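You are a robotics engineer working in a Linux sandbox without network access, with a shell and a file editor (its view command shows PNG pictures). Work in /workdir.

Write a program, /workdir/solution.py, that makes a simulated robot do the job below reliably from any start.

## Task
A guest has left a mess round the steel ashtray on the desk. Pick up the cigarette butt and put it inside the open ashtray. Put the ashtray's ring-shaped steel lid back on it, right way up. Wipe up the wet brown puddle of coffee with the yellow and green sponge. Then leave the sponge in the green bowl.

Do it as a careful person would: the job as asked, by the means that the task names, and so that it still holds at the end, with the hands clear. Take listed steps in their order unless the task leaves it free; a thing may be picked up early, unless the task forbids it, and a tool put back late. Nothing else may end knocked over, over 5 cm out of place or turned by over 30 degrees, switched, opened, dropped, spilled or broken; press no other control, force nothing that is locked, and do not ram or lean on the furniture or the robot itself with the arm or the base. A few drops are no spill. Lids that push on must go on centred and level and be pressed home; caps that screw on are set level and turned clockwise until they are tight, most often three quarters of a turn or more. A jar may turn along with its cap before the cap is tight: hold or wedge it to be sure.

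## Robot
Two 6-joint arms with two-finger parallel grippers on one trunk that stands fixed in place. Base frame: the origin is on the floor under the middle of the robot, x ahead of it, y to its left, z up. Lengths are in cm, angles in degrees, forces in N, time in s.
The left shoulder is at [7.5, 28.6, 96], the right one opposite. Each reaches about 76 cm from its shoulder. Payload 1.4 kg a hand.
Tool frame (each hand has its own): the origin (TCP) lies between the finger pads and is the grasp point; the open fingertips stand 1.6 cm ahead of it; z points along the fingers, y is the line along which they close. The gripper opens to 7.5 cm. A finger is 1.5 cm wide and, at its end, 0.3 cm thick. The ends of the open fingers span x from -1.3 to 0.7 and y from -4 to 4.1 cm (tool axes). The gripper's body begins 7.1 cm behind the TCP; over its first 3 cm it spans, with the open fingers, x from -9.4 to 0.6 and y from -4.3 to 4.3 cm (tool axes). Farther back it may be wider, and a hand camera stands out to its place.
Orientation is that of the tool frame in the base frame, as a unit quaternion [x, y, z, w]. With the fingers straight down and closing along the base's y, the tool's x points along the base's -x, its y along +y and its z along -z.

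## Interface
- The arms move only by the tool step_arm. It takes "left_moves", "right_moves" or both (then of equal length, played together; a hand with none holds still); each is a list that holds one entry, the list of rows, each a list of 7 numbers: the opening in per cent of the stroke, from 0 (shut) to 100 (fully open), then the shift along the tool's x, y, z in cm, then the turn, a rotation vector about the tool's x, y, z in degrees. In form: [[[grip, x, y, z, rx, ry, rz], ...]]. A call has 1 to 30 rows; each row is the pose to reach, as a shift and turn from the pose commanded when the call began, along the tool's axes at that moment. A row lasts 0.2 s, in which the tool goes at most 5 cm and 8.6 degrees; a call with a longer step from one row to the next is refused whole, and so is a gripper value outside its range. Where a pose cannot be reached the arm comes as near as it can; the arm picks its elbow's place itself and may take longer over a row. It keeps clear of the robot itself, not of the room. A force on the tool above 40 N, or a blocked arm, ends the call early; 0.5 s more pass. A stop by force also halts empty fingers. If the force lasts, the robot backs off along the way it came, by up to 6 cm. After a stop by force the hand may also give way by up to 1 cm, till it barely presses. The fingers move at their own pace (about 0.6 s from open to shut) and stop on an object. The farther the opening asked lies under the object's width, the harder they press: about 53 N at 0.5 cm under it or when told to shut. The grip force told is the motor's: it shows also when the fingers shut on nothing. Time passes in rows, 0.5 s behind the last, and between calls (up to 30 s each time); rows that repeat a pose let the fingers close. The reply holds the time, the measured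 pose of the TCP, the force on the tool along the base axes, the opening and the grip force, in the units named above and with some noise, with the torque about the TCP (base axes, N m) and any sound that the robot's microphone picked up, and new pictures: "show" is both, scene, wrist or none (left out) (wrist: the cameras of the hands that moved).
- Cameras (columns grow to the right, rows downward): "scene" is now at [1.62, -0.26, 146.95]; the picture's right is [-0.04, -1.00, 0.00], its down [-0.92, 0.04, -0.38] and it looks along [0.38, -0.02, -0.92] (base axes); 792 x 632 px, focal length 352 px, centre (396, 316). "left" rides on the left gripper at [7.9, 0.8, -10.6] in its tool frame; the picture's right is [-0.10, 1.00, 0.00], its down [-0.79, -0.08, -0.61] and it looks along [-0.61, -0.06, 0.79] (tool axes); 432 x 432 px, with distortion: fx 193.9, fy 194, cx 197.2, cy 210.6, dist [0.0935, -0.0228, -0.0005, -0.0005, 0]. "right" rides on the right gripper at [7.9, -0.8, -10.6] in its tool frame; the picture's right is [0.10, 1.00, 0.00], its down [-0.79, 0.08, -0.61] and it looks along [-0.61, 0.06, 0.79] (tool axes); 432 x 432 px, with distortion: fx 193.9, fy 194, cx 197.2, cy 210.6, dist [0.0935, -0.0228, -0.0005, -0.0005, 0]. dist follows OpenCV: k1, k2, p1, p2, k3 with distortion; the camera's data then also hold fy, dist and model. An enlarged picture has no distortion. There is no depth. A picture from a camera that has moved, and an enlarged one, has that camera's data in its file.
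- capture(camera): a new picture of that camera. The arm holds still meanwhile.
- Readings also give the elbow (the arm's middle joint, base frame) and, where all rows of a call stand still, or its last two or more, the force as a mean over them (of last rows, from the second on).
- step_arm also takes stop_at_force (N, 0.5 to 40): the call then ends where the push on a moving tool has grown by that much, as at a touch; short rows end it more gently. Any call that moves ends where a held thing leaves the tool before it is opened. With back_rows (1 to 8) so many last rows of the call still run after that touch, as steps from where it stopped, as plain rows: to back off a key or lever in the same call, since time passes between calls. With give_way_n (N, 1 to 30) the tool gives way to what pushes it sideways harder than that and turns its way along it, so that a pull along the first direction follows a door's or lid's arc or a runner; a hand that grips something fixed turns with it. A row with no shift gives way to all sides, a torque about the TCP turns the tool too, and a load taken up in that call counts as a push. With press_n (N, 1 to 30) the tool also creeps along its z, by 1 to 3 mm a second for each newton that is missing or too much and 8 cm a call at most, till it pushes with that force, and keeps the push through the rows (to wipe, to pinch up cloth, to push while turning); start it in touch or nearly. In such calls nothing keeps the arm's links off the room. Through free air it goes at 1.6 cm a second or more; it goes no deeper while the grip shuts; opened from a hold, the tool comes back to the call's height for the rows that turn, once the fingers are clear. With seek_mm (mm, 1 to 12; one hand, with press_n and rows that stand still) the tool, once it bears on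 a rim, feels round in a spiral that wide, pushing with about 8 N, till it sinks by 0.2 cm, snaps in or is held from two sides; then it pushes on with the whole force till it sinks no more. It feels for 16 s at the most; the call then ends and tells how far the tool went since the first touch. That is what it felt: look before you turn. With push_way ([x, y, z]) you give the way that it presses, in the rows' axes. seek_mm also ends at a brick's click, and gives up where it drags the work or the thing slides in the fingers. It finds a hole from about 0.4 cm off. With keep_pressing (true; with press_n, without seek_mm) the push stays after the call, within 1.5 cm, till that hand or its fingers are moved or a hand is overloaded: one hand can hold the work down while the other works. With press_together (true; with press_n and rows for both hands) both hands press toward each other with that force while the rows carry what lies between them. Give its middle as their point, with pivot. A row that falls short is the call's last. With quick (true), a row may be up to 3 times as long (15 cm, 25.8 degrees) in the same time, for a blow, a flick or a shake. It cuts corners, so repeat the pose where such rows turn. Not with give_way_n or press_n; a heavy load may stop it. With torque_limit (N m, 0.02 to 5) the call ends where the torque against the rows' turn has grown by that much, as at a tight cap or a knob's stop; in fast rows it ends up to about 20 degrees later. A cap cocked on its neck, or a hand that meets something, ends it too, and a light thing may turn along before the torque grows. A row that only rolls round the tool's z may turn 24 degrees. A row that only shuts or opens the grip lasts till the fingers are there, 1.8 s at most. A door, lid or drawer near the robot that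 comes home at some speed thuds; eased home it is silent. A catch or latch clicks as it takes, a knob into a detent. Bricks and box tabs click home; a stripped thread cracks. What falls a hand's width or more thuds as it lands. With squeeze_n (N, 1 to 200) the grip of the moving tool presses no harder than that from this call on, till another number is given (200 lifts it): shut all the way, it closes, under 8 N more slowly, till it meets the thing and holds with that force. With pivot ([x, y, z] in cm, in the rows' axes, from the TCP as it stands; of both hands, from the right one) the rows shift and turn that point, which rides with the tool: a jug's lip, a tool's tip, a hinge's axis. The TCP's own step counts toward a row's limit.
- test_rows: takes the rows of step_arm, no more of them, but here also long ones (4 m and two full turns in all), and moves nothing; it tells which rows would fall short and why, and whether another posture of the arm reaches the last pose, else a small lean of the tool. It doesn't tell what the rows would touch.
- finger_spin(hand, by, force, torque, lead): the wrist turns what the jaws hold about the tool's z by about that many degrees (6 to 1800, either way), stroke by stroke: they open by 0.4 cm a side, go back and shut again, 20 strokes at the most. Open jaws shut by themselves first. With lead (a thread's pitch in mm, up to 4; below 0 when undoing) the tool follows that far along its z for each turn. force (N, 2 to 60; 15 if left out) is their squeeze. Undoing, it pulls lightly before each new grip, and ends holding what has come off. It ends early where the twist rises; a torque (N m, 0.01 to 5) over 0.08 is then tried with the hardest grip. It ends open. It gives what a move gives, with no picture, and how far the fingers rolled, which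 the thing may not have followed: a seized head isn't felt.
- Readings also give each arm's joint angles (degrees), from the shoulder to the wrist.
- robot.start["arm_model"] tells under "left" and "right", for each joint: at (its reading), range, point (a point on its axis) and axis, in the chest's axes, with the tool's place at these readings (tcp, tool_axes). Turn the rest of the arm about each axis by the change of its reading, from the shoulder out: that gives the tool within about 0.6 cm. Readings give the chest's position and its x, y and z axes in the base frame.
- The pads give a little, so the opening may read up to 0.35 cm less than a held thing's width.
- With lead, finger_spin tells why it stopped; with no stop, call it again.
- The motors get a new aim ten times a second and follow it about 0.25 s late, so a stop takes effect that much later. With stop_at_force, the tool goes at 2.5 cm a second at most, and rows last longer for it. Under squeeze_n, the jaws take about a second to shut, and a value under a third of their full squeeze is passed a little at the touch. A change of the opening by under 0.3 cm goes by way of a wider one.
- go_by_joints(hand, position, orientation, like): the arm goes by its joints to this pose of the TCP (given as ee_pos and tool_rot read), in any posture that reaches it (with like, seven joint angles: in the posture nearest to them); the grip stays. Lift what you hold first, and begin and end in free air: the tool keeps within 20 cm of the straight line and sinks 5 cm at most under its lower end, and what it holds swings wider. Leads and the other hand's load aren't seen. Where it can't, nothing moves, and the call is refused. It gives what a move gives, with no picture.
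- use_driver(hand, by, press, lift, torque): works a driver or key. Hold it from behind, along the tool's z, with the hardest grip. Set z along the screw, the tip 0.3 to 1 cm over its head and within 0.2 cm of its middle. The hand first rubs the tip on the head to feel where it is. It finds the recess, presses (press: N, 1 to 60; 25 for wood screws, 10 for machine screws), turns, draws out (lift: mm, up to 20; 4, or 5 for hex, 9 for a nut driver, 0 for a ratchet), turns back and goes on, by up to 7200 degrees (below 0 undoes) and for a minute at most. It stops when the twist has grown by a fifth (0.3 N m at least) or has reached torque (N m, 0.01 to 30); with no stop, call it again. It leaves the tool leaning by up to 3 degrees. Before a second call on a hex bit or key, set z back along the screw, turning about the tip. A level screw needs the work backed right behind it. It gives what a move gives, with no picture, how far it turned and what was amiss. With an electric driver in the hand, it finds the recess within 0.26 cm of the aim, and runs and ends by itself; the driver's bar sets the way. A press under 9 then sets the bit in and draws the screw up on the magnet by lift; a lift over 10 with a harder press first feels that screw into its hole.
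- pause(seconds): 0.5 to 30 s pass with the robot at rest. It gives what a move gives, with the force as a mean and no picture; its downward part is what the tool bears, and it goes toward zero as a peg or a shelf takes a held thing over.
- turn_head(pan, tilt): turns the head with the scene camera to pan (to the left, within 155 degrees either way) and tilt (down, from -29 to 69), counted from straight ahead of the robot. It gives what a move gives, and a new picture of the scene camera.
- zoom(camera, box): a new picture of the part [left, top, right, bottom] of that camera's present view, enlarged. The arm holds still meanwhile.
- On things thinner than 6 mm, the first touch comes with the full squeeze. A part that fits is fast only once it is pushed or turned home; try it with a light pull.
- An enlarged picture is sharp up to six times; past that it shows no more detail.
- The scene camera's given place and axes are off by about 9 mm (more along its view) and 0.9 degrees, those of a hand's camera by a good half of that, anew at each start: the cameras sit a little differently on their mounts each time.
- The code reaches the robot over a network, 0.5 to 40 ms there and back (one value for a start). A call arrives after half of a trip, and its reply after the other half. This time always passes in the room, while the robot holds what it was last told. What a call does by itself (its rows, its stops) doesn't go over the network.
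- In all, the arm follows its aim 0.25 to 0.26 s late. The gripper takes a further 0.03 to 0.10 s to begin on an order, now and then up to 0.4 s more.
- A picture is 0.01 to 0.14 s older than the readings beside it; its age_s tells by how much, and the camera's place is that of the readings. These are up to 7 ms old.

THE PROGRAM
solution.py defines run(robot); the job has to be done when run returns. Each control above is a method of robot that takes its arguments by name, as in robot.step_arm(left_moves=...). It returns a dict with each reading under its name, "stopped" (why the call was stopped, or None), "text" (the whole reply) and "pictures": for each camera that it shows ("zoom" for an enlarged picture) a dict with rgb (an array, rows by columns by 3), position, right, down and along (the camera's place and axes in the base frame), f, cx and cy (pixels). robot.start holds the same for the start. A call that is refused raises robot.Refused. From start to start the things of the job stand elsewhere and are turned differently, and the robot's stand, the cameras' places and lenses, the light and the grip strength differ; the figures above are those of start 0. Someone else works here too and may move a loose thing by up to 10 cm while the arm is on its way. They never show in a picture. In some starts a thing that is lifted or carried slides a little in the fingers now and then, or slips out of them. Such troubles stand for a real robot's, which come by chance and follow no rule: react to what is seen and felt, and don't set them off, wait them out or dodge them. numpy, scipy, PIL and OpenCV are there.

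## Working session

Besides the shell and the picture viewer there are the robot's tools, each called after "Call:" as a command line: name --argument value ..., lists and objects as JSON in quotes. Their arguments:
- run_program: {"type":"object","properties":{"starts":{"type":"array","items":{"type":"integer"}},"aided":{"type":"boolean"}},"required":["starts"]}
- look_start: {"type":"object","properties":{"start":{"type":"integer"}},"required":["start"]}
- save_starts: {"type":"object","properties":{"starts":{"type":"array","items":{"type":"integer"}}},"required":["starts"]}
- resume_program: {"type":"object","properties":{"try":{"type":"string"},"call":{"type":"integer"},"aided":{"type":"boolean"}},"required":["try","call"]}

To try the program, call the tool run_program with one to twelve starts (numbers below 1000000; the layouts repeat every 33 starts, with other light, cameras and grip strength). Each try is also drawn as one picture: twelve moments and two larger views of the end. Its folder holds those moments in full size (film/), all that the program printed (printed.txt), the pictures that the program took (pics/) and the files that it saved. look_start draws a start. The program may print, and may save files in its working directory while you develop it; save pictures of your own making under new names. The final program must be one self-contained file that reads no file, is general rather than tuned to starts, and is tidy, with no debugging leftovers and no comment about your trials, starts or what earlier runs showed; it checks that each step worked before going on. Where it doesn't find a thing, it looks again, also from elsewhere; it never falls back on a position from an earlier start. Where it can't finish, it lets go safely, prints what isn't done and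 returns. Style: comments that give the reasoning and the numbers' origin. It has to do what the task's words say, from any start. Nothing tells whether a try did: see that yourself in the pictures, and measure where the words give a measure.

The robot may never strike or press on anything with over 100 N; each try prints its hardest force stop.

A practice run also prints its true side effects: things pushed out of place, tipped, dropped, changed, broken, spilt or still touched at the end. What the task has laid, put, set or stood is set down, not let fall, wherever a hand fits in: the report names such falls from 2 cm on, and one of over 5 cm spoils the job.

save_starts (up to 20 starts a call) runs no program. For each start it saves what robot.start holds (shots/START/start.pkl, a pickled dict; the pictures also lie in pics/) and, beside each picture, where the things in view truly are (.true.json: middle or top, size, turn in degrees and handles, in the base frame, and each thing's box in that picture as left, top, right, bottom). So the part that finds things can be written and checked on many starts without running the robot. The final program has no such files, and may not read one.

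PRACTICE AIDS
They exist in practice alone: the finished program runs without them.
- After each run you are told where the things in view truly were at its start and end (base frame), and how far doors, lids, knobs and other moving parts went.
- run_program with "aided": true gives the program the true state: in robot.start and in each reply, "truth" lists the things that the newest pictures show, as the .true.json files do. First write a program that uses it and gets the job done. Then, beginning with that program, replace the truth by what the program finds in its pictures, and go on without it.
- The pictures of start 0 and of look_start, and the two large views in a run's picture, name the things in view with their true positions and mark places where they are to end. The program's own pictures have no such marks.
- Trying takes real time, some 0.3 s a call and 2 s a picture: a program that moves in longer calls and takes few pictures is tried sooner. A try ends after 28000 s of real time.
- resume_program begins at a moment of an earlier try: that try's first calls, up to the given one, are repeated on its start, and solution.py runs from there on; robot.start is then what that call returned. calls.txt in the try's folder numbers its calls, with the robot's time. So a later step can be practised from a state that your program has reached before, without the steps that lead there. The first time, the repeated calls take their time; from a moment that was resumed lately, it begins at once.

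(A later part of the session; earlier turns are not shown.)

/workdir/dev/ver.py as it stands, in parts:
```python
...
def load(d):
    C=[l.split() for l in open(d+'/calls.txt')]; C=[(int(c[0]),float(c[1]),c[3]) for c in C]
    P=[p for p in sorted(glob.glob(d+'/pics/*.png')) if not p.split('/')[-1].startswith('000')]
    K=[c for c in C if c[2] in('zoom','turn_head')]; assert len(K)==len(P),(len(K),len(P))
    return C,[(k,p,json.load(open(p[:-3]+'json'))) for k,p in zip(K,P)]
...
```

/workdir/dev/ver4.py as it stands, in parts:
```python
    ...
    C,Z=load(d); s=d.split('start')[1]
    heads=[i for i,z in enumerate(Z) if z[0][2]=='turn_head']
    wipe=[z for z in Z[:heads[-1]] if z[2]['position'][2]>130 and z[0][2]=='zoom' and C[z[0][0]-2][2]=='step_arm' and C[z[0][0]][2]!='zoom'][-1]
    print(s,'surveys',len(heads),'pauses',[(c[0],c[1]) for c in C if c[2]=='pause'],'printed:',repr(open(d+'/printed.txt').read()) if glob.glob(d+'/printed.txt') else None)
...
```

View /workdir/dev/a.png

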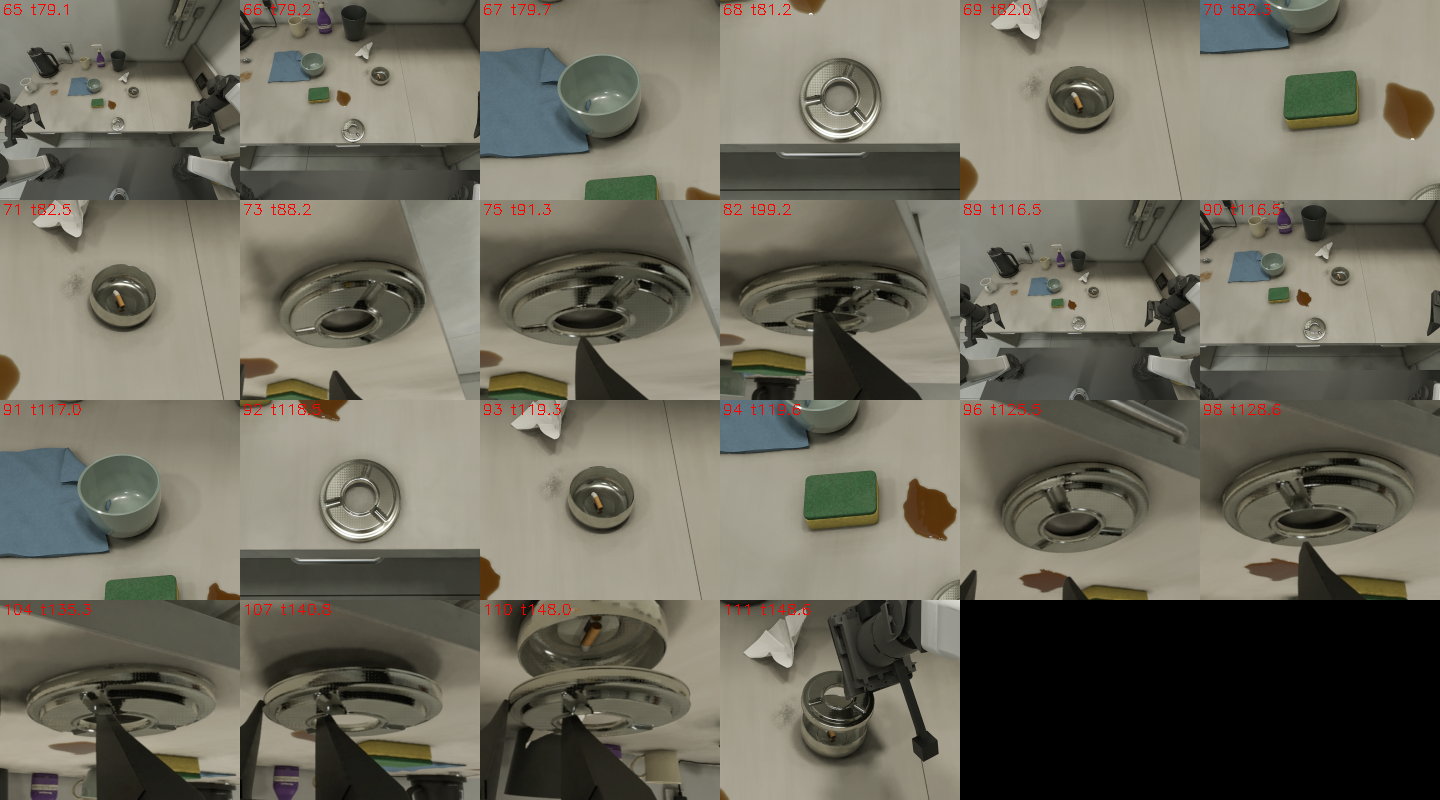

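View /workdir/runs/049_start241/film.png

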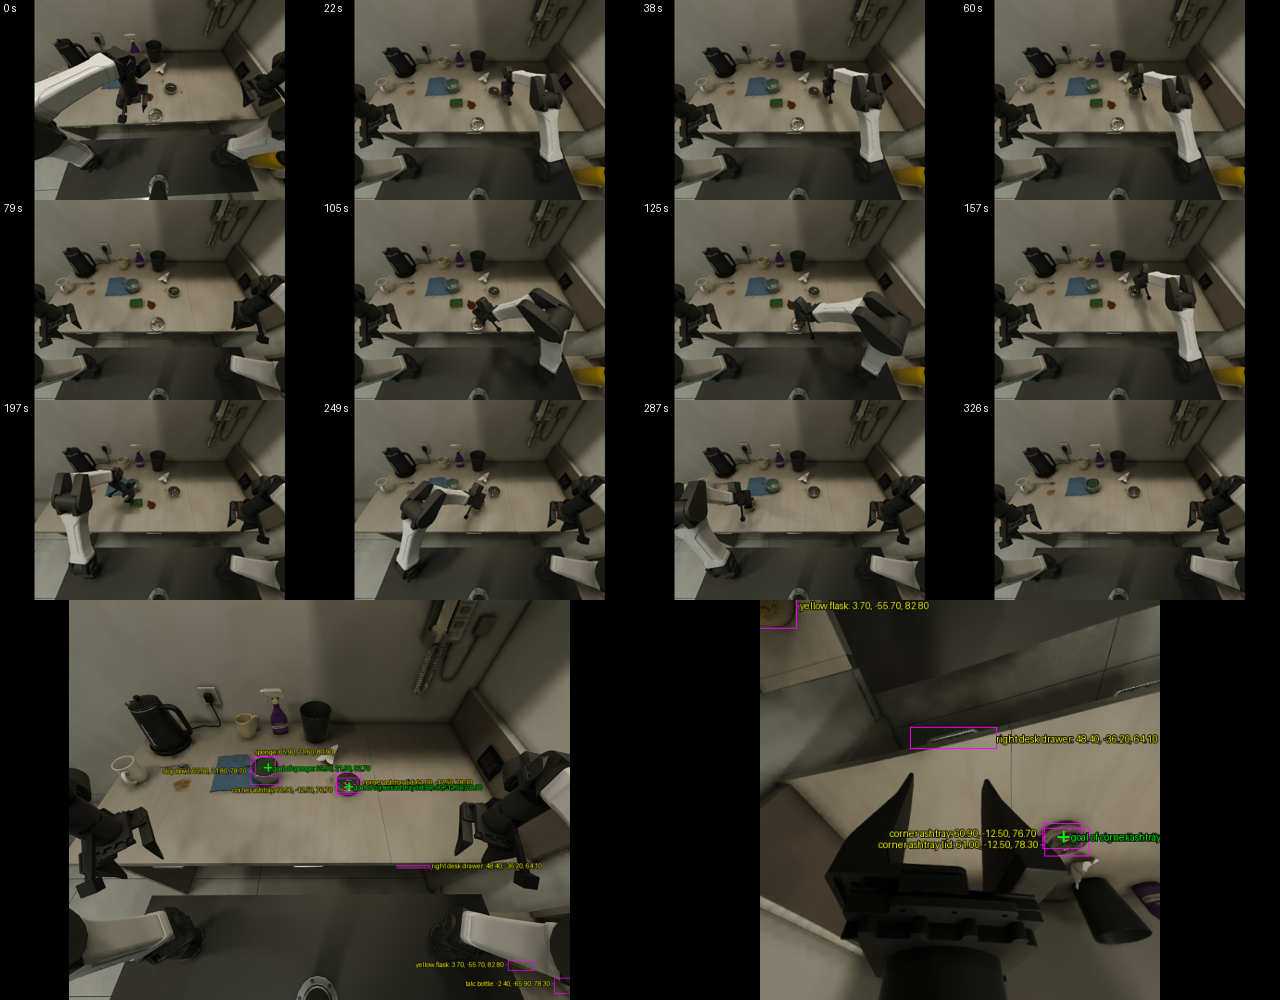

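```bash
cd /workdir/dev; cat > v241b.py <<'E'
from ver import *
C,Z=load('/workdir/runs/049_start241')
heads=[i for i,z in enumerate(Z) if z[0][2]=='turn_head']
wide=[Z[i+1] for i in heads]
print([(z[0][0],z[0][1]) for z in wide])
def crop(z):
    im=cv2.imread(z[1]); j=z[2]
    P=np.array([50,7,75.])-np.array(j['position'])
    u=j['cx']+j['f']*(P@j['right'])/(P@j['along']); v=j['cy']+j['f']*(P@j['down'])/(P@j['along'])
    r=int(j['f']*16/(P@j['along']))
    c=cv2.resize(im[int(v)-r:int(v)+r,int(u)-r:int(u)+r],(420,420),interpolation=cv2.INTER_CUBIC)
    c=np.clip((c.astype(float)-c.mean())*1.8+160,0,255).astype('uint8')
    cv2.putText(c,f't {z[0][1]}',(3,16),0,.6,(0,0,255),1); return c
cv2.imwrite('a.png',np.hstack([crop(wide[0]),crop(wide[3]),crop(wide[-1])]))
E
python3 v241b.py; cat ver4.py
```

```text
[(4, 5.9), (44, 48.4), (66, 79.2), (90, 116.5), (138, 182.8), (195, 286.9), (220, 323.4)]
from ver import *
rows=[]
for d in sorted(glob.glob('/workdir/runs/%s_*'%sys.argv[1]),key=lambda d:int(d.split('start')[1])):
    C,Z=load(d); s=d.split('start')[1]
    heads=[i for i,z in enumerate(Z) if z[0][2]=='turn_head']
    wipe=[z for z in Z[:heads[-1]] if z[2]['position'][2]>130 and z[0][2]=='zoom' and C[z[0][0]-2][2]=='step_arm' and C[z[0][0]][2]!='zoom'][-1]
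    print(s,'surveys',len(heads),'pauses',[(c[0],c[1]) for c in C if c[2]=='pause'],'printed:',repr(open(d+'/printed.txt').read()) if glob.glob(d+'/printed.txt') else None)
    def mid(p,f=.55):
        im=cv2.imread(p); h,w=im.shape[:2]; im=im[int(h*(.5-f/2)):int(h*(.5+f/2)),int(w*(.5-f/2)):int(w*(.5+f/2))]
        return (255*(cv2.resize(im,(210,168),interpolation=cv2.INTER_AREA)/255)**.65).astype('uint8')
    rows.append(np.hstack([tile(wipe[1],s,210,168),mid(Z[heads[-1]+3][1],.45),mid(Z[heads[-1]+2][1],.7)]))
if len(rows)%2: rows.append(rows[0]*0)
cv2.imwrite('ver.png',np.vstack([np.hstack(rows[i:i+2]) for i in range(0,len(rows),2)]))
```

Call:
run_program --starts '[246,247,248,249,250,251,252,253,254,255,256,257]'

```text
start 246: the program ran to its end; ended at 286 s after 193 calls; force stops 0; side effects: none; picture: runs/050_start246/film.png
truly, at the start (base frame, cm): cigarette butt middle [32.7, -37.1, 75.4], turned 178.0 degrees; corner ashtray middle [52.0, -11.8, 76.7], turned 2.0 degrees; corner ashtray lid middle [35.5, 1.1, 75.7], turned 12.0 degrees; sponge middle [36.0, 12.5, 76.6]; slop bowl middle [59.9, 16.9, 78.7], turned 165.0 degrees; yellow flask middle [3.7, -60.7, 82.8], turned 180.0 degrees; crumpled tissue middle [1.4, -68.4, 73.9], its own corners [[-0.3, -64.6, 76.3], [3.9, -64.4, 73.8], [4.9, -70.7, 75.7], [1.1, -71.8, 77.2]], 55% lying open; talc bottle middle [-2.4, -70.9, 78.3], turned -130.0 degrees; middle desk drawer middle [48.0, -1.5, 63.8], slid to 0.0 (shut 0.0, open 29.0); right desk drawer middle [48.4, -41.2, 64.1], slid to 0.0 (shut 0.0, open 29.0)
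truly, at the end (base frame, cm): corner ashtray middle [52.0, -11.8, 76.7], turned 2.0 degrees; corner ashtray lid middle [52.0, -11.8, 78.3], turned -18.0 degrees; sponge middle [60.0, 16.8, 80.7]; slop bowl middle [60.0, 16.9, 78.7], turned 165.0 degrees; yellow flask middle [3.7, -60.7, 82.8], turned 180.0 degrees; right desk drawer middle [48.4, -41.2, 64.1], slid to 0.0 (shut 0.0, open 29.0)
truly, parts that move: middle desk drawer slides from 0 (shut) to 290 (open) mm: 0 at the start, 0 to 0 on the way, 0 at the end; right desk drawer slides from 0 (shut) to 290 (open) mm: 0 at the start, 0 to 0 on the way, 0 at the end; left desk drawer slides from 0 (shut) to 290 (open) mm: 0 at the start, 0 to 0 on the way, 0 at the end; kettle switch turns from 0 (shut) to 14 (open) degrees: 0 at the start, 0 to 0 on the way, 0 at the end; surface cleaner bottle trigger turns from 0 (shut) to 20 (open) degrees: -0 at the start, -0 to -0 on the way, -0 at the end

start 247: the program ran to its end; ended at 294 s after 210 calls; force stops 0; side effects: none; picture: runs/050_start247/film.png
truly, at the start (base frame, cm): cigarette butt middle [39.2, -24.8, 75.4], turned 88.0 degrees; corner ashtray middle [53.8, -15.1, 76.7], turned -60.0 degrees; corner ashtray lid middle [38.8, -7.7, 75.7], turned -53.0 degrees; sponge middle [43.8, 29.4, 76.6]; slop bowl middle [63.4, 18.5, 78.5], turned 168.0 degrees
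truly, at the end (base frame, cm): cigarette butt middle [54.5, -14.8, 75.8], turned 16.0 degrees; corner ashtray middle [53.8, -15.1, 76.7], turned -60.0 degrees; corner ashtray lid middle [53.7, -15.2, 78.3], turned -72.0 degrees; sponge middle [63.4, 18.4, 80.6]; slop bowl middle [63.4, 18.5, 78.5], turned 168.0 degrees; yellow flask middle [8.7, -55.7, 82.8], turned 180.0 degrees
truly, parts that move: right desk drawer slides from 0 (shut) to 290 (open) mm: 0 at the start, 0 to 0 on the way, 0 at the end; socket switch turns from -7 (shut) to 7 (open) degrees: -7 at the start, -7 to -7 on the way, -7 at the end; middle desk drawer slides from 0 (shut) to 290 (open) mm: 0 at the start, 0 to 0 on the way, 0 at the end; left desk drawer slides from 0 (shut) to 290 (open) mm: 0 at the start, 0 to 0 on the way, 0 at the end; kettle switch turns from 0 (shut) to 14 (open) degrees: 0 at the start, 0 to 0 on the way, 0 at the end; surface cleaner bottle trigger turns from 0 (shut) to 20 (open) degrees: -0 at the start, -0 to -0 on the way, -0 at the end

start 248: the program ran to its end; ended at 287 s after 196 calls; force stops 0; side effects: none; picture: runs/050_start248/film.png
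truly, at the start (base frame, cm): cigarette butt middle [43.4, -27.7, 75.4], turned 43.0 degrees; corner ashtray middle [49.3, -17.9, 76.7], turned 88.0 degrees; corner ashtray lid middle [37.7, 1.6, 75.7], turned -87.0 degrees; sponge middle [40.1, 22.9, 76.6]; slop bowl middle [68.0, 20.7, 78.9], turned 89.0 degrees
truly, at the end (base frame, cm): cigarette butt middle [49.9, -17.8, 75.8], turned 15.0 degrees; corner ashtray middle [49.3, -17.9, 76.7], turned 88.0 degrees; corner ashtray lid middle [49.4, -17.8, 78.3], turned -110.0 degrees; sponge middle [68.0, 20.6, 81.3]; slop bowl middle [68.0, 20.7, 78.9], turned 89.0 degrees; yellow flask middle [8.7, -60.7, 82.8], turned 180.0 degrees
truly, parts that move: right desk drawer slides from 0 (shut) to 290 (open) mm: 0 at the start, 0 to 0 on the way, 0 at the end; middle desk drawer slides from 0 (shut) to 290 (open) mm: 0 at the start, 0 to 0 on the way, 0 at the end; left desk drawer slides from 0 (shut) to 290 (open) mm: 0 at the start, 0 to 0 on the way, 0 at the end; kettle switch turns from 0 (shut) to 14 (open) degrees: 0 at the start, 0 to 0 on the way, 0 at the end; surface cleaner bottle trigger turns from 0 (shut) to 20 (open) degrees: -0 at the start, -0 to -0 on the way, -0 at the end

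start 249: the program ran to its end; ended at 280 s after 192 calls; force stops 0; side effects: none; picture: runs/050_start249/film.png
truly, at the start (base frame, cm): cigarette butt middle [42.5, -30.7, 75.4], turned -38.0 degrees; corner ashtray middle [54.7, -18.6, 76.7], turned -173.0 degrees; corner ashtray lid middle [38.9, -16.0, 75.7], turned 11.0 degrees; sponge middle [38.2, 17.2, 76.6]; slop bowl middle [63.4, 17.7, 78.6], turned -161.0 degrees; flask cap middle [8.7, -60.7, 92.6], turned 180.0 degrees; yellow flask middle [8.7, -60.7, 82.8], turned 180.0 degrees; lid middle [2.6, -70.9, 84.0], turned -130.0 degrees; crumpled tissue middle [6.4, -68.4, 73.9], its own corners [[4.7, -64.6, 76.3], [8.9, -64.4, 73.8], [9.9, -70.7, 75.7], [6.1, -71.8, 77.2]], 55% lying open; talc bottle middle [2.6, -70.9, 78.3], turned -130.0 degrees; black case lid middle [1.2, -75.9, 80.8], turned to -0.0 degrees (shut 0.0, open 120.0); black flip-top case middle [1.2, -75.9, 75.7], turned 180.0 degrees
truly, at the end (base frame, cm): cigarette butt middle [55.8, -18.1, 75.8], turned 8.0 degrees; corner ashtray middle [54.7, -18.6, 76.7], turned -173.0 degrees; corner ashtray lid middle [54.7, -18.6, 78.3], turned -1.0 degrees; sponge middle [63.4, 17.5, 80.7]; slop bowl middle [63.4, 17.6, 78.6], turned -161.0 degrees; yellow flask middle [8.7, -60.7, 82.8], turned 180.0 degrees
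truly, parts that move: black case lid turns from 0 (shut) to 120 (open) degrees: -0 at the start, -0 to -0 on the way, -0 at the end; right desk drawer slides from 0 (shut) to 290 (open) mm: 0 at the start, 0 to 0 on the way, 0 at the end; socket switch turns from -7 (shut) to 7 (open) degrees: -7 at the start, -7 to -7 on the way, -7 at the end; middle desk drawer slides from 0 (shut) to 290 (open) mm: 0 at the start, 0 to 0 on the way, 0 at the end; left desk drawer slides from 0 (shut) to 290 (open) mm: 0 at the start, 0 to 0 on the way, 0 at the end; kettle switch turns from 0 (shut) to 14 (open) degrees: 0 at the start, 0 to 0 on the way, 0 at the end; surface cleaner bottle trigger turns from 0 (shut) to 20 (open) degrees: -0 at the start, -0 to -0 on the way, -0 at the end

start 250: the program ran to its end; ended at 403 s after 270 calls; force stops 0; side effects: none; picture: runs/050_start250/film.png
truly, at the start (base frame, cm): cigarette butt middle [34.5, -17.0, 75.4], turned -28.0 degrees; corner ashtray middle [56.0, -9.5, 76.7], turned -65.0 degrees; corner ashtray lid middle [35.9, -3.6, 75.7], turned -139.0 degrees; sponge middle [38.7, 20.3, 76.6]; slop bowl middle [63.4, 25.2, 78.5], turned 0.0 degrees; middle desk drawer middle [48.0, 8.5, 63.8], slid to 0.0 (shut 0.0, open 29.0)
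truly, at the end (base frame, cm): cigarette butt middle [56.4, -9.5, 75.8], turned 16.0 degrees; corner ashtray middle [56.0, -9.5, 76.7], turned -65.0 degrees; corner ashtray lid middle [56.1, -9.5, 78.3], turned 178.0 degrees; sponge middle [63.4, 25.3, 80.5]; slop bowl middle [63.4, 25.2, 78.5], turned 0.0 degrees; yellow flask middle [3.7, -50.7, 82.8], turned -180.0 degrees; lid middle [-2.4, -60.9, 84.0], turned -130.0 degrees; crumpled tissue middle [1.4, -58.4, 73.9], its own corners [[-0.3, -54.6, 76.3], [3.9, -54.4, 73.8], [4.9, -60.7, 75.7], [1.1, -61.8, 77.2]], 55% lying open; talc bottle middle [-2.4, -60.9, 78.3], turned -130.0 degrees; right desk drawer middle [48.4, -31.2, 64.1], slid to 0.0 (shut 0.0, open 29.0)
truly, parts that move: middle desk drawer slides from 0 (shut) to 290 (open) mm: 0 at the start, 0 to 0 on the way, 0 at the end; right desk drawer slides from 0 (shut) to 290 (open) mm: 0 at the start, 0 to 0 on the way, 0 at the end; socket switch turns from -7 (shut) to 7 (open) degrees: -7 at the start, -7 to -7 on the way, -7 at the end; left desk drawer slides from 0 (shut) to 290 (open) mm: 0 at the start, 0 to 0 on the way, 0 at the end; kettle switch turns from 0 (shut) to 14 (open) degrees: 0 at the start, 0 to 0 on the way, 0 at the end; surface cleaner bottle trigger turns from 0 (shut) to 20 (open) degrees: -0 at the start, -0 to -0 on the way, -0 at the end

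start 251: the program ran to its end; ended at 275 s after 191 calls; force stops 0; side effects: none; picture: runs/050_start251/film.png
truly, at the start (base frame, cm): cigarette butt middle [37.0, -11.4, 75.4], turned 12.0 degrees; corner ashtray middle [53.9, -6.7, 76.7], turned 78.0 degrees; corner ashtray lid middle [38.2, -2.1, 75.7], turned 68.0 degrees; sponge middle [38.9, 16.7, 76.6]; slop bowl middle [49.2, 30.7, 78.5], turned -151.0 degrees
truly, at the end (base frame, cm): cigarette butt middle [54.6, -6.3, 75.8], turned 21.0 degrees; corner ashtray middle [53.9, -6.7, 76.7], turned 78.0 degrees; corner ashtray lid middle [54.1, -6.7, 78.3], turned 54.0 degrees; sponge middle [49.2, 30.7, 80.5]; slop bowl middle [49.2, 30.7, 78.5], turned -151.0 degrees; flask cap middle [8.7, -55.7, 92.6], turned -180.0 degrees; yellow flask middle [8.7, -55.7, 82.8], turned -180.0 degrees
truly, parts that move: black case lid turns from 0 (shut) to 120 (open) degrees: -0 at the start, -0 to -0 on the way, -0 at the end; right desk drawer slides from 0 (shut) to 290 (open) mm: 0 at the start, 0 to 0 on the way, 0 at the end; middle desk drawer slides from 0 (shut) to 290 (open) mm: 0 at the start, 0 to 0 on the way, 0 at the end; left desk drawer slides from 0 (shut) to 290 (open) mm: 0 at the start, 0 to 0 on the way, 0 at the end; kettle switch turns from 0 (shut) to 14 (open) degrees: 0 at the start, 0 to 0 on the way, 0 at the end

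start 252: the program ran to its end; ended at 291 s after 194 calls; force stops 0; side effects: none; picture: runs/050_start252/film.png
truly, at the start (base frame, cm): cigarette butt middle [40.4, -16.9, 75.4], turned 96.0 degrees; corner ashtray middle [57.8, -14.5, 76.7], turned -124.0 degrees; corner ashtray lid middle [42.8, -7.3, 75.7], turned 164.0 degrees; sponge middle [40.4, 23.9, 76.6]; slop bowl middle [69.3, 19.7, 78.5], turned -45.0 degrees; middle desk drawer middle [53.0, 3.5, 63.8], slid to 0.0 (shut 0.0, open 29.0)
truly, at the end (base frame, cm): cigarette butt middle [58.3, -14.7, 75.8], turned 13.0 degrees; corner ashtray middle [57.7, -14.6, 76.7], turned -124.0 degrees; corner ashtray lid middle [57.9, -14.6, 78.3], turned 149.0 degrees; sponge middle [69.3, 19.7, 80.7]; slop bowl middle [69.3, 19.7, 78.5], turned -45.0 degrees; flask cap middle [8.7, -55.7, 92.6], turned 180.0 degrees; yellow flask middle [8.7, -55.7, 82.8], turned 180.0 degrees
truly, parts that move: middle desk drawer slides from 0 (shut) to 290 (open) mm: 0 at the start, 0 to 0 on the way, 0 at the end; black case lid turns from 0 (shut) to 120 (open) degrees: -0 at the start, -0 to -0 on the way, -0 at the end; right desk drawer slides from 0 (shut) to 290 (open) mm: 0 at the start, 0 to 0 on the way, 0 at the end; left desk drawer slides from 0 (shut) to 290 (open) mm: 0 at the start, 0 to 0 on the way, 0 at the end; kettle switch turns from 0 (shut) to 14 (open) degrees: 0 at the start, 0 to 0 on the way, 0 at the end; surface cleaner bottle trigger turns from 0 (shut) to 20 (open) degrees: -0 at the start, -0 to -0 on the way, -0 at the end

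start 253: the program ran to its end; ended at 276 s after 189 calls; force stops 0; side effects: none; picture: runs/050_start253/film.png
truly, at the start (base frame, cm): cigarette butt middle [36.3, -11.1, 75.4], turned 41.0 degrees; corner ashtray middle [58.3, -7.1, 76.7], turned 98.0 degrees; corner ashtray lid middle [35.0, 3.9, 75.7], turned -101.0 degrees; sponge middle [40.7, 15.6, 76.6]; slop bowl middle [47.2, 33.2, 78.5], turned 42.0 degrees; middle desk drawer middle [48.0, 3.5, 63.8], slid to 0.0 (shut 0.0, open 29.0)
truly, at the end (base frame, cm): cigarette butt middle [58.6, -6.9, 75.8], turned 17.0 degrees; corner ashtray middle [58.3, -7.2, 76.7], turned 98.0 degrees; corner ashtray lid middle [58.4, -7.1, 78.3], turned -126.0 degrees; sponge middle [47.2, 33.2, 80.3]; slop bowl middle [47.2, 33.2, 78.5], turned 42.0 degrees; yellow flask middle [3.7, -55.7, 82.8], turned 180.0 degrees; right desk drawer middle [48.4, -36.2, 64.1], slid to 0.0 (shut 0.0, open 29.0); talc bottle middle [-2.4, -65.9, 78.3], turned -130.0 degrees
truly, parts that move: middle desk drawer slides from 0 (shut) to 290 (open) mm: 0 at the start, 0 to 0 on the way, 0 at the end; right desk drawer slides from 0 (shut) to 290 (open) mm: 0 at the start, 0 to 0 on the way, 0 at the end; socket switch turns from -7 (shut) to 7 (open) degrees: -7 at the start, -7 to -7 on the way, -7 at the end; left desk drawer slides from 0 (shut) to 290 (open) mm: 0 at the start, 0 to 0 on the way, 0 at the end; kettle switch turns from 0 (shut) to 14 (open) degrees: 0 at the start, 0 to 0 on the way, 0 at the end

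start 254: the program ran to its end; ended at 271 s after 183 calls; force stops 0; side effects: none; picture: runs/050_start254/film.png
truly, at the start (base frame, cm): cigarette butt middle [49.7, -27.1, 75.4], turned -141.0 degrees; corner ashtray middle [53.3, -18.0, 76.7], turned 6.0 degrees; corner ashtray lid middle [33.4, -12.1, 75.7], turned -52.0 degrees; sponge middle [36.5, 15.6, 76.6]; slop bowl middle [55.6, 21.2, 78.5], turned -69.0 degrees; flask cap middle [3.7, -65.7, 92.6], turned 180.0 degrees; yellow flask middle [3.7, -65.7, 82.8], turned 180.0 degrees; lid middle [-2.4, -75.9, 84.0], turned -130.0 degrees; crumpled tissue middle [1.4, -73.4, 73.9], its own corners [[-0.3, -69.6, 76.3], [3.9, -69.4, 73.8], [4.9, -75.7, 75.7], [1.1, -76.8, 77.2]], 55% lying open; right desk drawer middle [48.4, -46.2, 64.1], slid to 0.0 (shut 0.0, open 29.0); talc bottle middle [-2.4, -75.9, 78.3], turned -130.0 degrees
truly, at the end (base frame, cm): cigarette butt middle [52.6, -18.4, 75.8], turned -165.0 degrees; corner ashtray middle [53.3, -18.0, 76.7], turned 6.0 degrees; corner ashtray lid middle [53.3, -18.0, 78.3], turned -73.0 degrees; sponge middle [55.6, 21.2, 80.5]; slop bowl middle [55.6, 21.2, 78.5], turned -69.0 degrees; right desk drawer middle [48.4, -46.2, 64.1], slid to 0.0 (shut 0.0, open 29.0); left desk drawer middle [48.0, 46.3, 63.8], slid to 0.0 (shut 0.0, open 29.0)
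truly, parts that move: right desk drawer slides from 0 (shut) to 290 (open) mm: 0 at the start, 0 to 0 on the way, 0 at the end; left desk drawer slides from 0 (shut) to 290 (open) mm: 0 at the start, 0 to 0 on the way, 0 at the end; middle desk drawer slides from 0 (shut) to 290 (open) mm: 0 at the start, 0 to 0 on the way, 0 at the end; kettle switch turns from 0 (shut) to 14 (open) degrees: 0 at the start, 0 to 0 on the way, 0 at the end; surface cleaner bottle trigger turns from 0 (shut) to 20 (open) degrees: -0 at the start, -0 to -0 on the way, -0 at the end

start 255: the program ran to its end; ended at 322 s after 217 calls; force stops 0; side effects: none; picture: runs/050_start255/film.png
truly, at the start (base frame, cm): cigarette butt middle [39.2, -36.8, 75.4], turned -68.0 degrees; corner ashtray middle [41.2, -17.7, 76.7], turned 18.0 degrees; corner ashtray lid middle [37.9, 0.0, 75.7], turned -16.0 degrees; sponge middle [38.6, 16.1, 76.6]; slop bowl middle [62.8, 23.4, 78.7], turned 176.0 degrees
truly, at the end (base frame, cm): cigarette butt middle [42.1, -16.5, 75.8], turned 23.0 degrees; corner ashtray middle [41.7, -17.5, 76.7], turned 23.0 degrees; corner ashtray lid middle [41.8, -17.4, 78.3], turned -33.0 degrees; sponge middle [62.7, 23.3, 80.5]; slop bowl middle [62.8, 23.4, 78.7], turned 176.0 degrees; yellow flask middle [8.7, -60.7, 82.8], turned 180.0 degrees
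truly, parts that move: right desk drawer slides from 0 (shut) to 290 (open) mm: 0 at the start, 0 to 0 on the way, 0 at the end; socket switch turns from -7 (shut) to 7 (open) degrees: -7 at the start, -7 to -7 on the way, -7 at the end; middle desk drawer slides from 0 (shut) to 290 (open) mm: 0 at the start, 0 to 0 on the way, 0 at the end; left desk drawer slides from 0 (shut) to 290 (open) mm: 0 at the start, 0 to 0 on the way, 0 at the end; kettle switch turns from 0 (shut) to 14 (open) degrees: 0 at the start, 0 to 0 on the way, 0 at the end; surface cleaner bottle trigger turns from 0 (shut) to 20 (open) degrees: -0 at the start, -0 to -0 on the way, -0 at the end

start 256: the program ran to its end; ended at 336 s after 229 calls; force stops 0; side effects: none; picture: runs/050_start256/film.png
truly, at the start (base frame, cm): cigarette butt middle [43.2, -4.6, 75.4], turned -158.0 degrees; corner ashtray middle [57.7, -9.0, 76.7], turned -145.0 degrees; corner ashtray lid middle [38.7, 7.9, 75.7], turned -46.0 degrees; sponge middle [46.3, 26.5, 76.6]; slop bowl middle [59.9, 31.9, 78.5], turned 45.0 degrees; middle desk drawer middle [53.0, 8.5, 63.8], slid to 0.0 (shut 0.0, open 29.0)
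truly, at the end (base frame, cm): cigarette butt middle [57.4, -9.0, 75.8], turned -165.0 degrees; corner ashtray middle [57.8, -9.0, 76.7], turned -145.0 degrees; corner ashtray lid middle [57.9, -8.9, 78.3], turned -65.0 degrees; sponge middle [59.9, 31.9, 80.5]; slop bowl middle [59.9, 31.9, 78.5], turned 45.0 degrees; flask cap middle [8.7, -50.7, 92.6], turned -180.0 degrees; yellow flask middle [8.7, -50.7, 82.8], turned -180.0 degrees
truly, parts that move: middle desk drawer slides from 0 (shut) to 290 (open) mm: 0 at the start, 0 to 0 on the way, 0 at the end; right desk drawer slides from 0 (shut) to 290 (open) mm: 0 at the start, 0 to 0 on the way, 0 at the end; socket switch turns from -7 (shut) to 7 (open) degrees: -7 at the start, -7 to -7 on the way, -7 at the end; left desk drawer slides from 0 (shut) to 290 (open) mm: 0 at the start, 0 to 0 on the way, 0 at the end; surface cleaner bottle trigger turns from 0 (shut) to 20 (open) degrees: -0 at the start, -0 to -0 on the way, -0 at the end

start 257: the program ran to its end; ended at 310 s after 208 calls; force stops 0; side effects: none; picture: runs/050_start257/film.png
truly, at the start (base frame, cm): cigarette butt middle [33.6, -25.4, 75.4], turned 99.0 degrees; corner ashtray middle [62.2, -16.9, 76.7], turned -143.0 degrees; corner ashtray lid middle [37.0, -11.0, 75.7], turned 180.0 degrees; sponge middle [35.8, 8.1, 76.6]; slop bowl middle [50.3, 24.0, 78.5], turned -61.0 degrees; middle desk drawer middle [48.0, -6.5, 63.8], slid to 0.0 (shut 0.0, open 29.0)
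truly, at the end (base frame, cm): cigarette butt middle [62.7, -15.8, 75.8], turned 12.0 degrees; corner ashtray middle [62.3, -17.0, 76.7], turned -144.0 degrees; corner ashtray lid middle [62.4, -17.0, 78.3], turned 155.0 degrees; sponge middle [50.4, 24.0, 80.2]; slop bowl middle [50.3, 24.0, 78.5], turned -61.0 degrees; yellow flask middle [3.7, -65.7, 82.8], turned 180.0 degrees; right desk drawer middle [48.4, -46.2, 64.1], slid to 0.0 (shut 0.0, open 29.0); left desk drawer middle [48.0, 46.3, 63.8], slid to 0.0 (shut 0.0, open 29.0)
truly, parts that move: middle desk drawer slides from 0 (shut) to 290 (open) mm: 0 at the start, 0 to 0 on the way, 0 at the end; left desk drawer slides from 0 (shut) to 290 (open) mm: 0 at the start, 0 to 0 on the way, 0 at the end; right desk drawer slides from 0 (shut) to 290 (open) mm: 0 at the start, 0 to 0 on the way, 0 at the end; kettle switch turns from 0 (shut) to 14 (open) degrees: 0 at the start, 0 to 0 on the way, 0 at the end
```

View /workdir/dev/a.png

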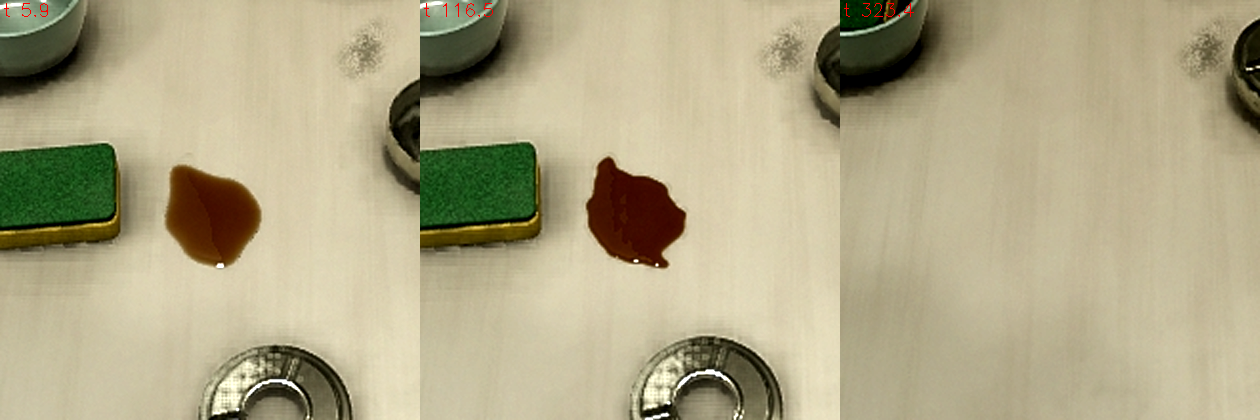

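```bash
cd /workdir/dev; cp a.png a241.png; python3 ver4.py 050
```

```text
246 surveys 5 pauses [] printed: ''
247 surveys 5 pauses [] printed: ''
248 surveys 6 pauses [(62, 74.4)] printed: ''
249 surveys 5 pauses [] printed: ''
250 surveys 8 pauses [(72, 92.7), (98, 133.2), (127, 177.6)] printed: ''
251 surveys 5 pauses [] printed: ''
252 surveys 5 pauses [] printed: ''
253 surveys 5 pauses [] printed: ''
254 surveys 5 pauses [] printed: ''
255 surveys 7 pauses [(75, 96.4)] printed: ''
256 surveys 7 pauses [(25, 23.2), (79, 98.9)] printed: ''
257 surveys 6 pauses [(24, 24.7)] printed: ''
```

View /workdir/dev/ver.png

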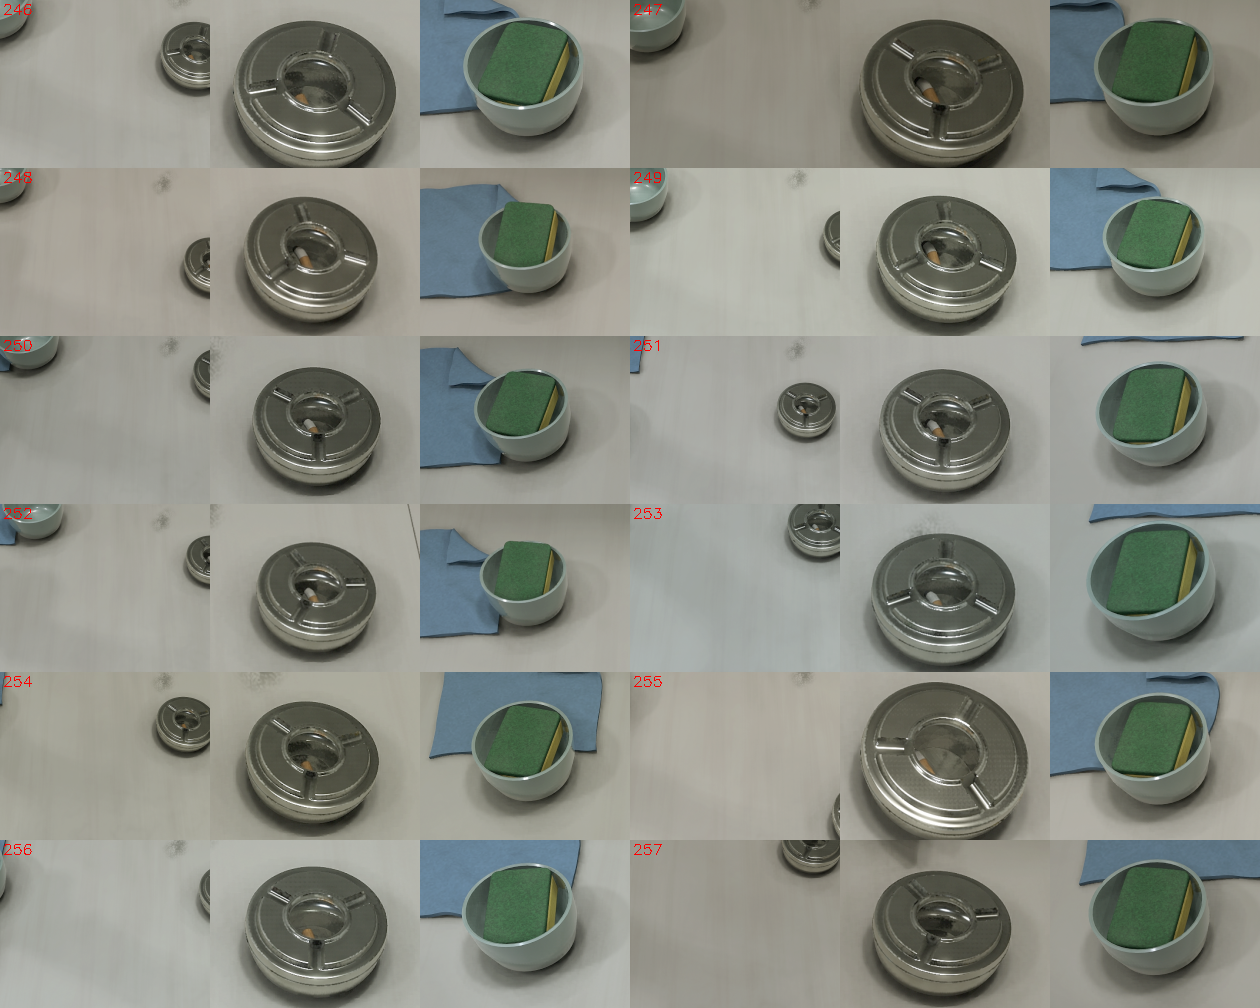

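```bash
cd /workdir/dev; python3 ver5.py 050 248 250; cp a.png a050a.png; python3 ver5.py 050 255 256 257; cp a.png a050b.png
```

```text
248 (62, 74.4, 'pause') ['zoom', 'zoom', 'zoom', 'zoom', 'step', 'zoom', 'zoom', 'paus'] last pic call 61
250 (72, 92.7, 'pause') ['step', 'step', 'step', 'step', 'zoom', 'step', 'step', 'paus'] last pic call 69
250 (98, 133.2, 'pause') ['step', 'zoom', 'step', 'step', 'zoom', 'step', 'step', 'paus'] last pic call 95
250 (127, 177.6, 'pause') ['step', 'step', 'zoom', 'step', 'step', 'zoom', 'step', 'paus'] last pic call 125
255 (75, 96.4, 'pause') ['step', 'zoom', 'step', 'step', 'zoom', 'step', 'step', 'paus'] last pic call 72
256 (25, 23.2, 'pause') ['step', 'step', 'zoom', 'step', 'zoom', 'step', 'zoom', 'paus'] last pic call 24
256 (79, 98.9, 'pause') ['zoom', 'zoom', 'step', 'zoom', 'step', 'zoom', 'zoom', 'paus'] last pic call 78
257 (24, 24.7, 'pause') ['step', 'step', 'zoom', 'step', 'zoom', 'step', 'zoom', 'paus'] last pic call 23
```

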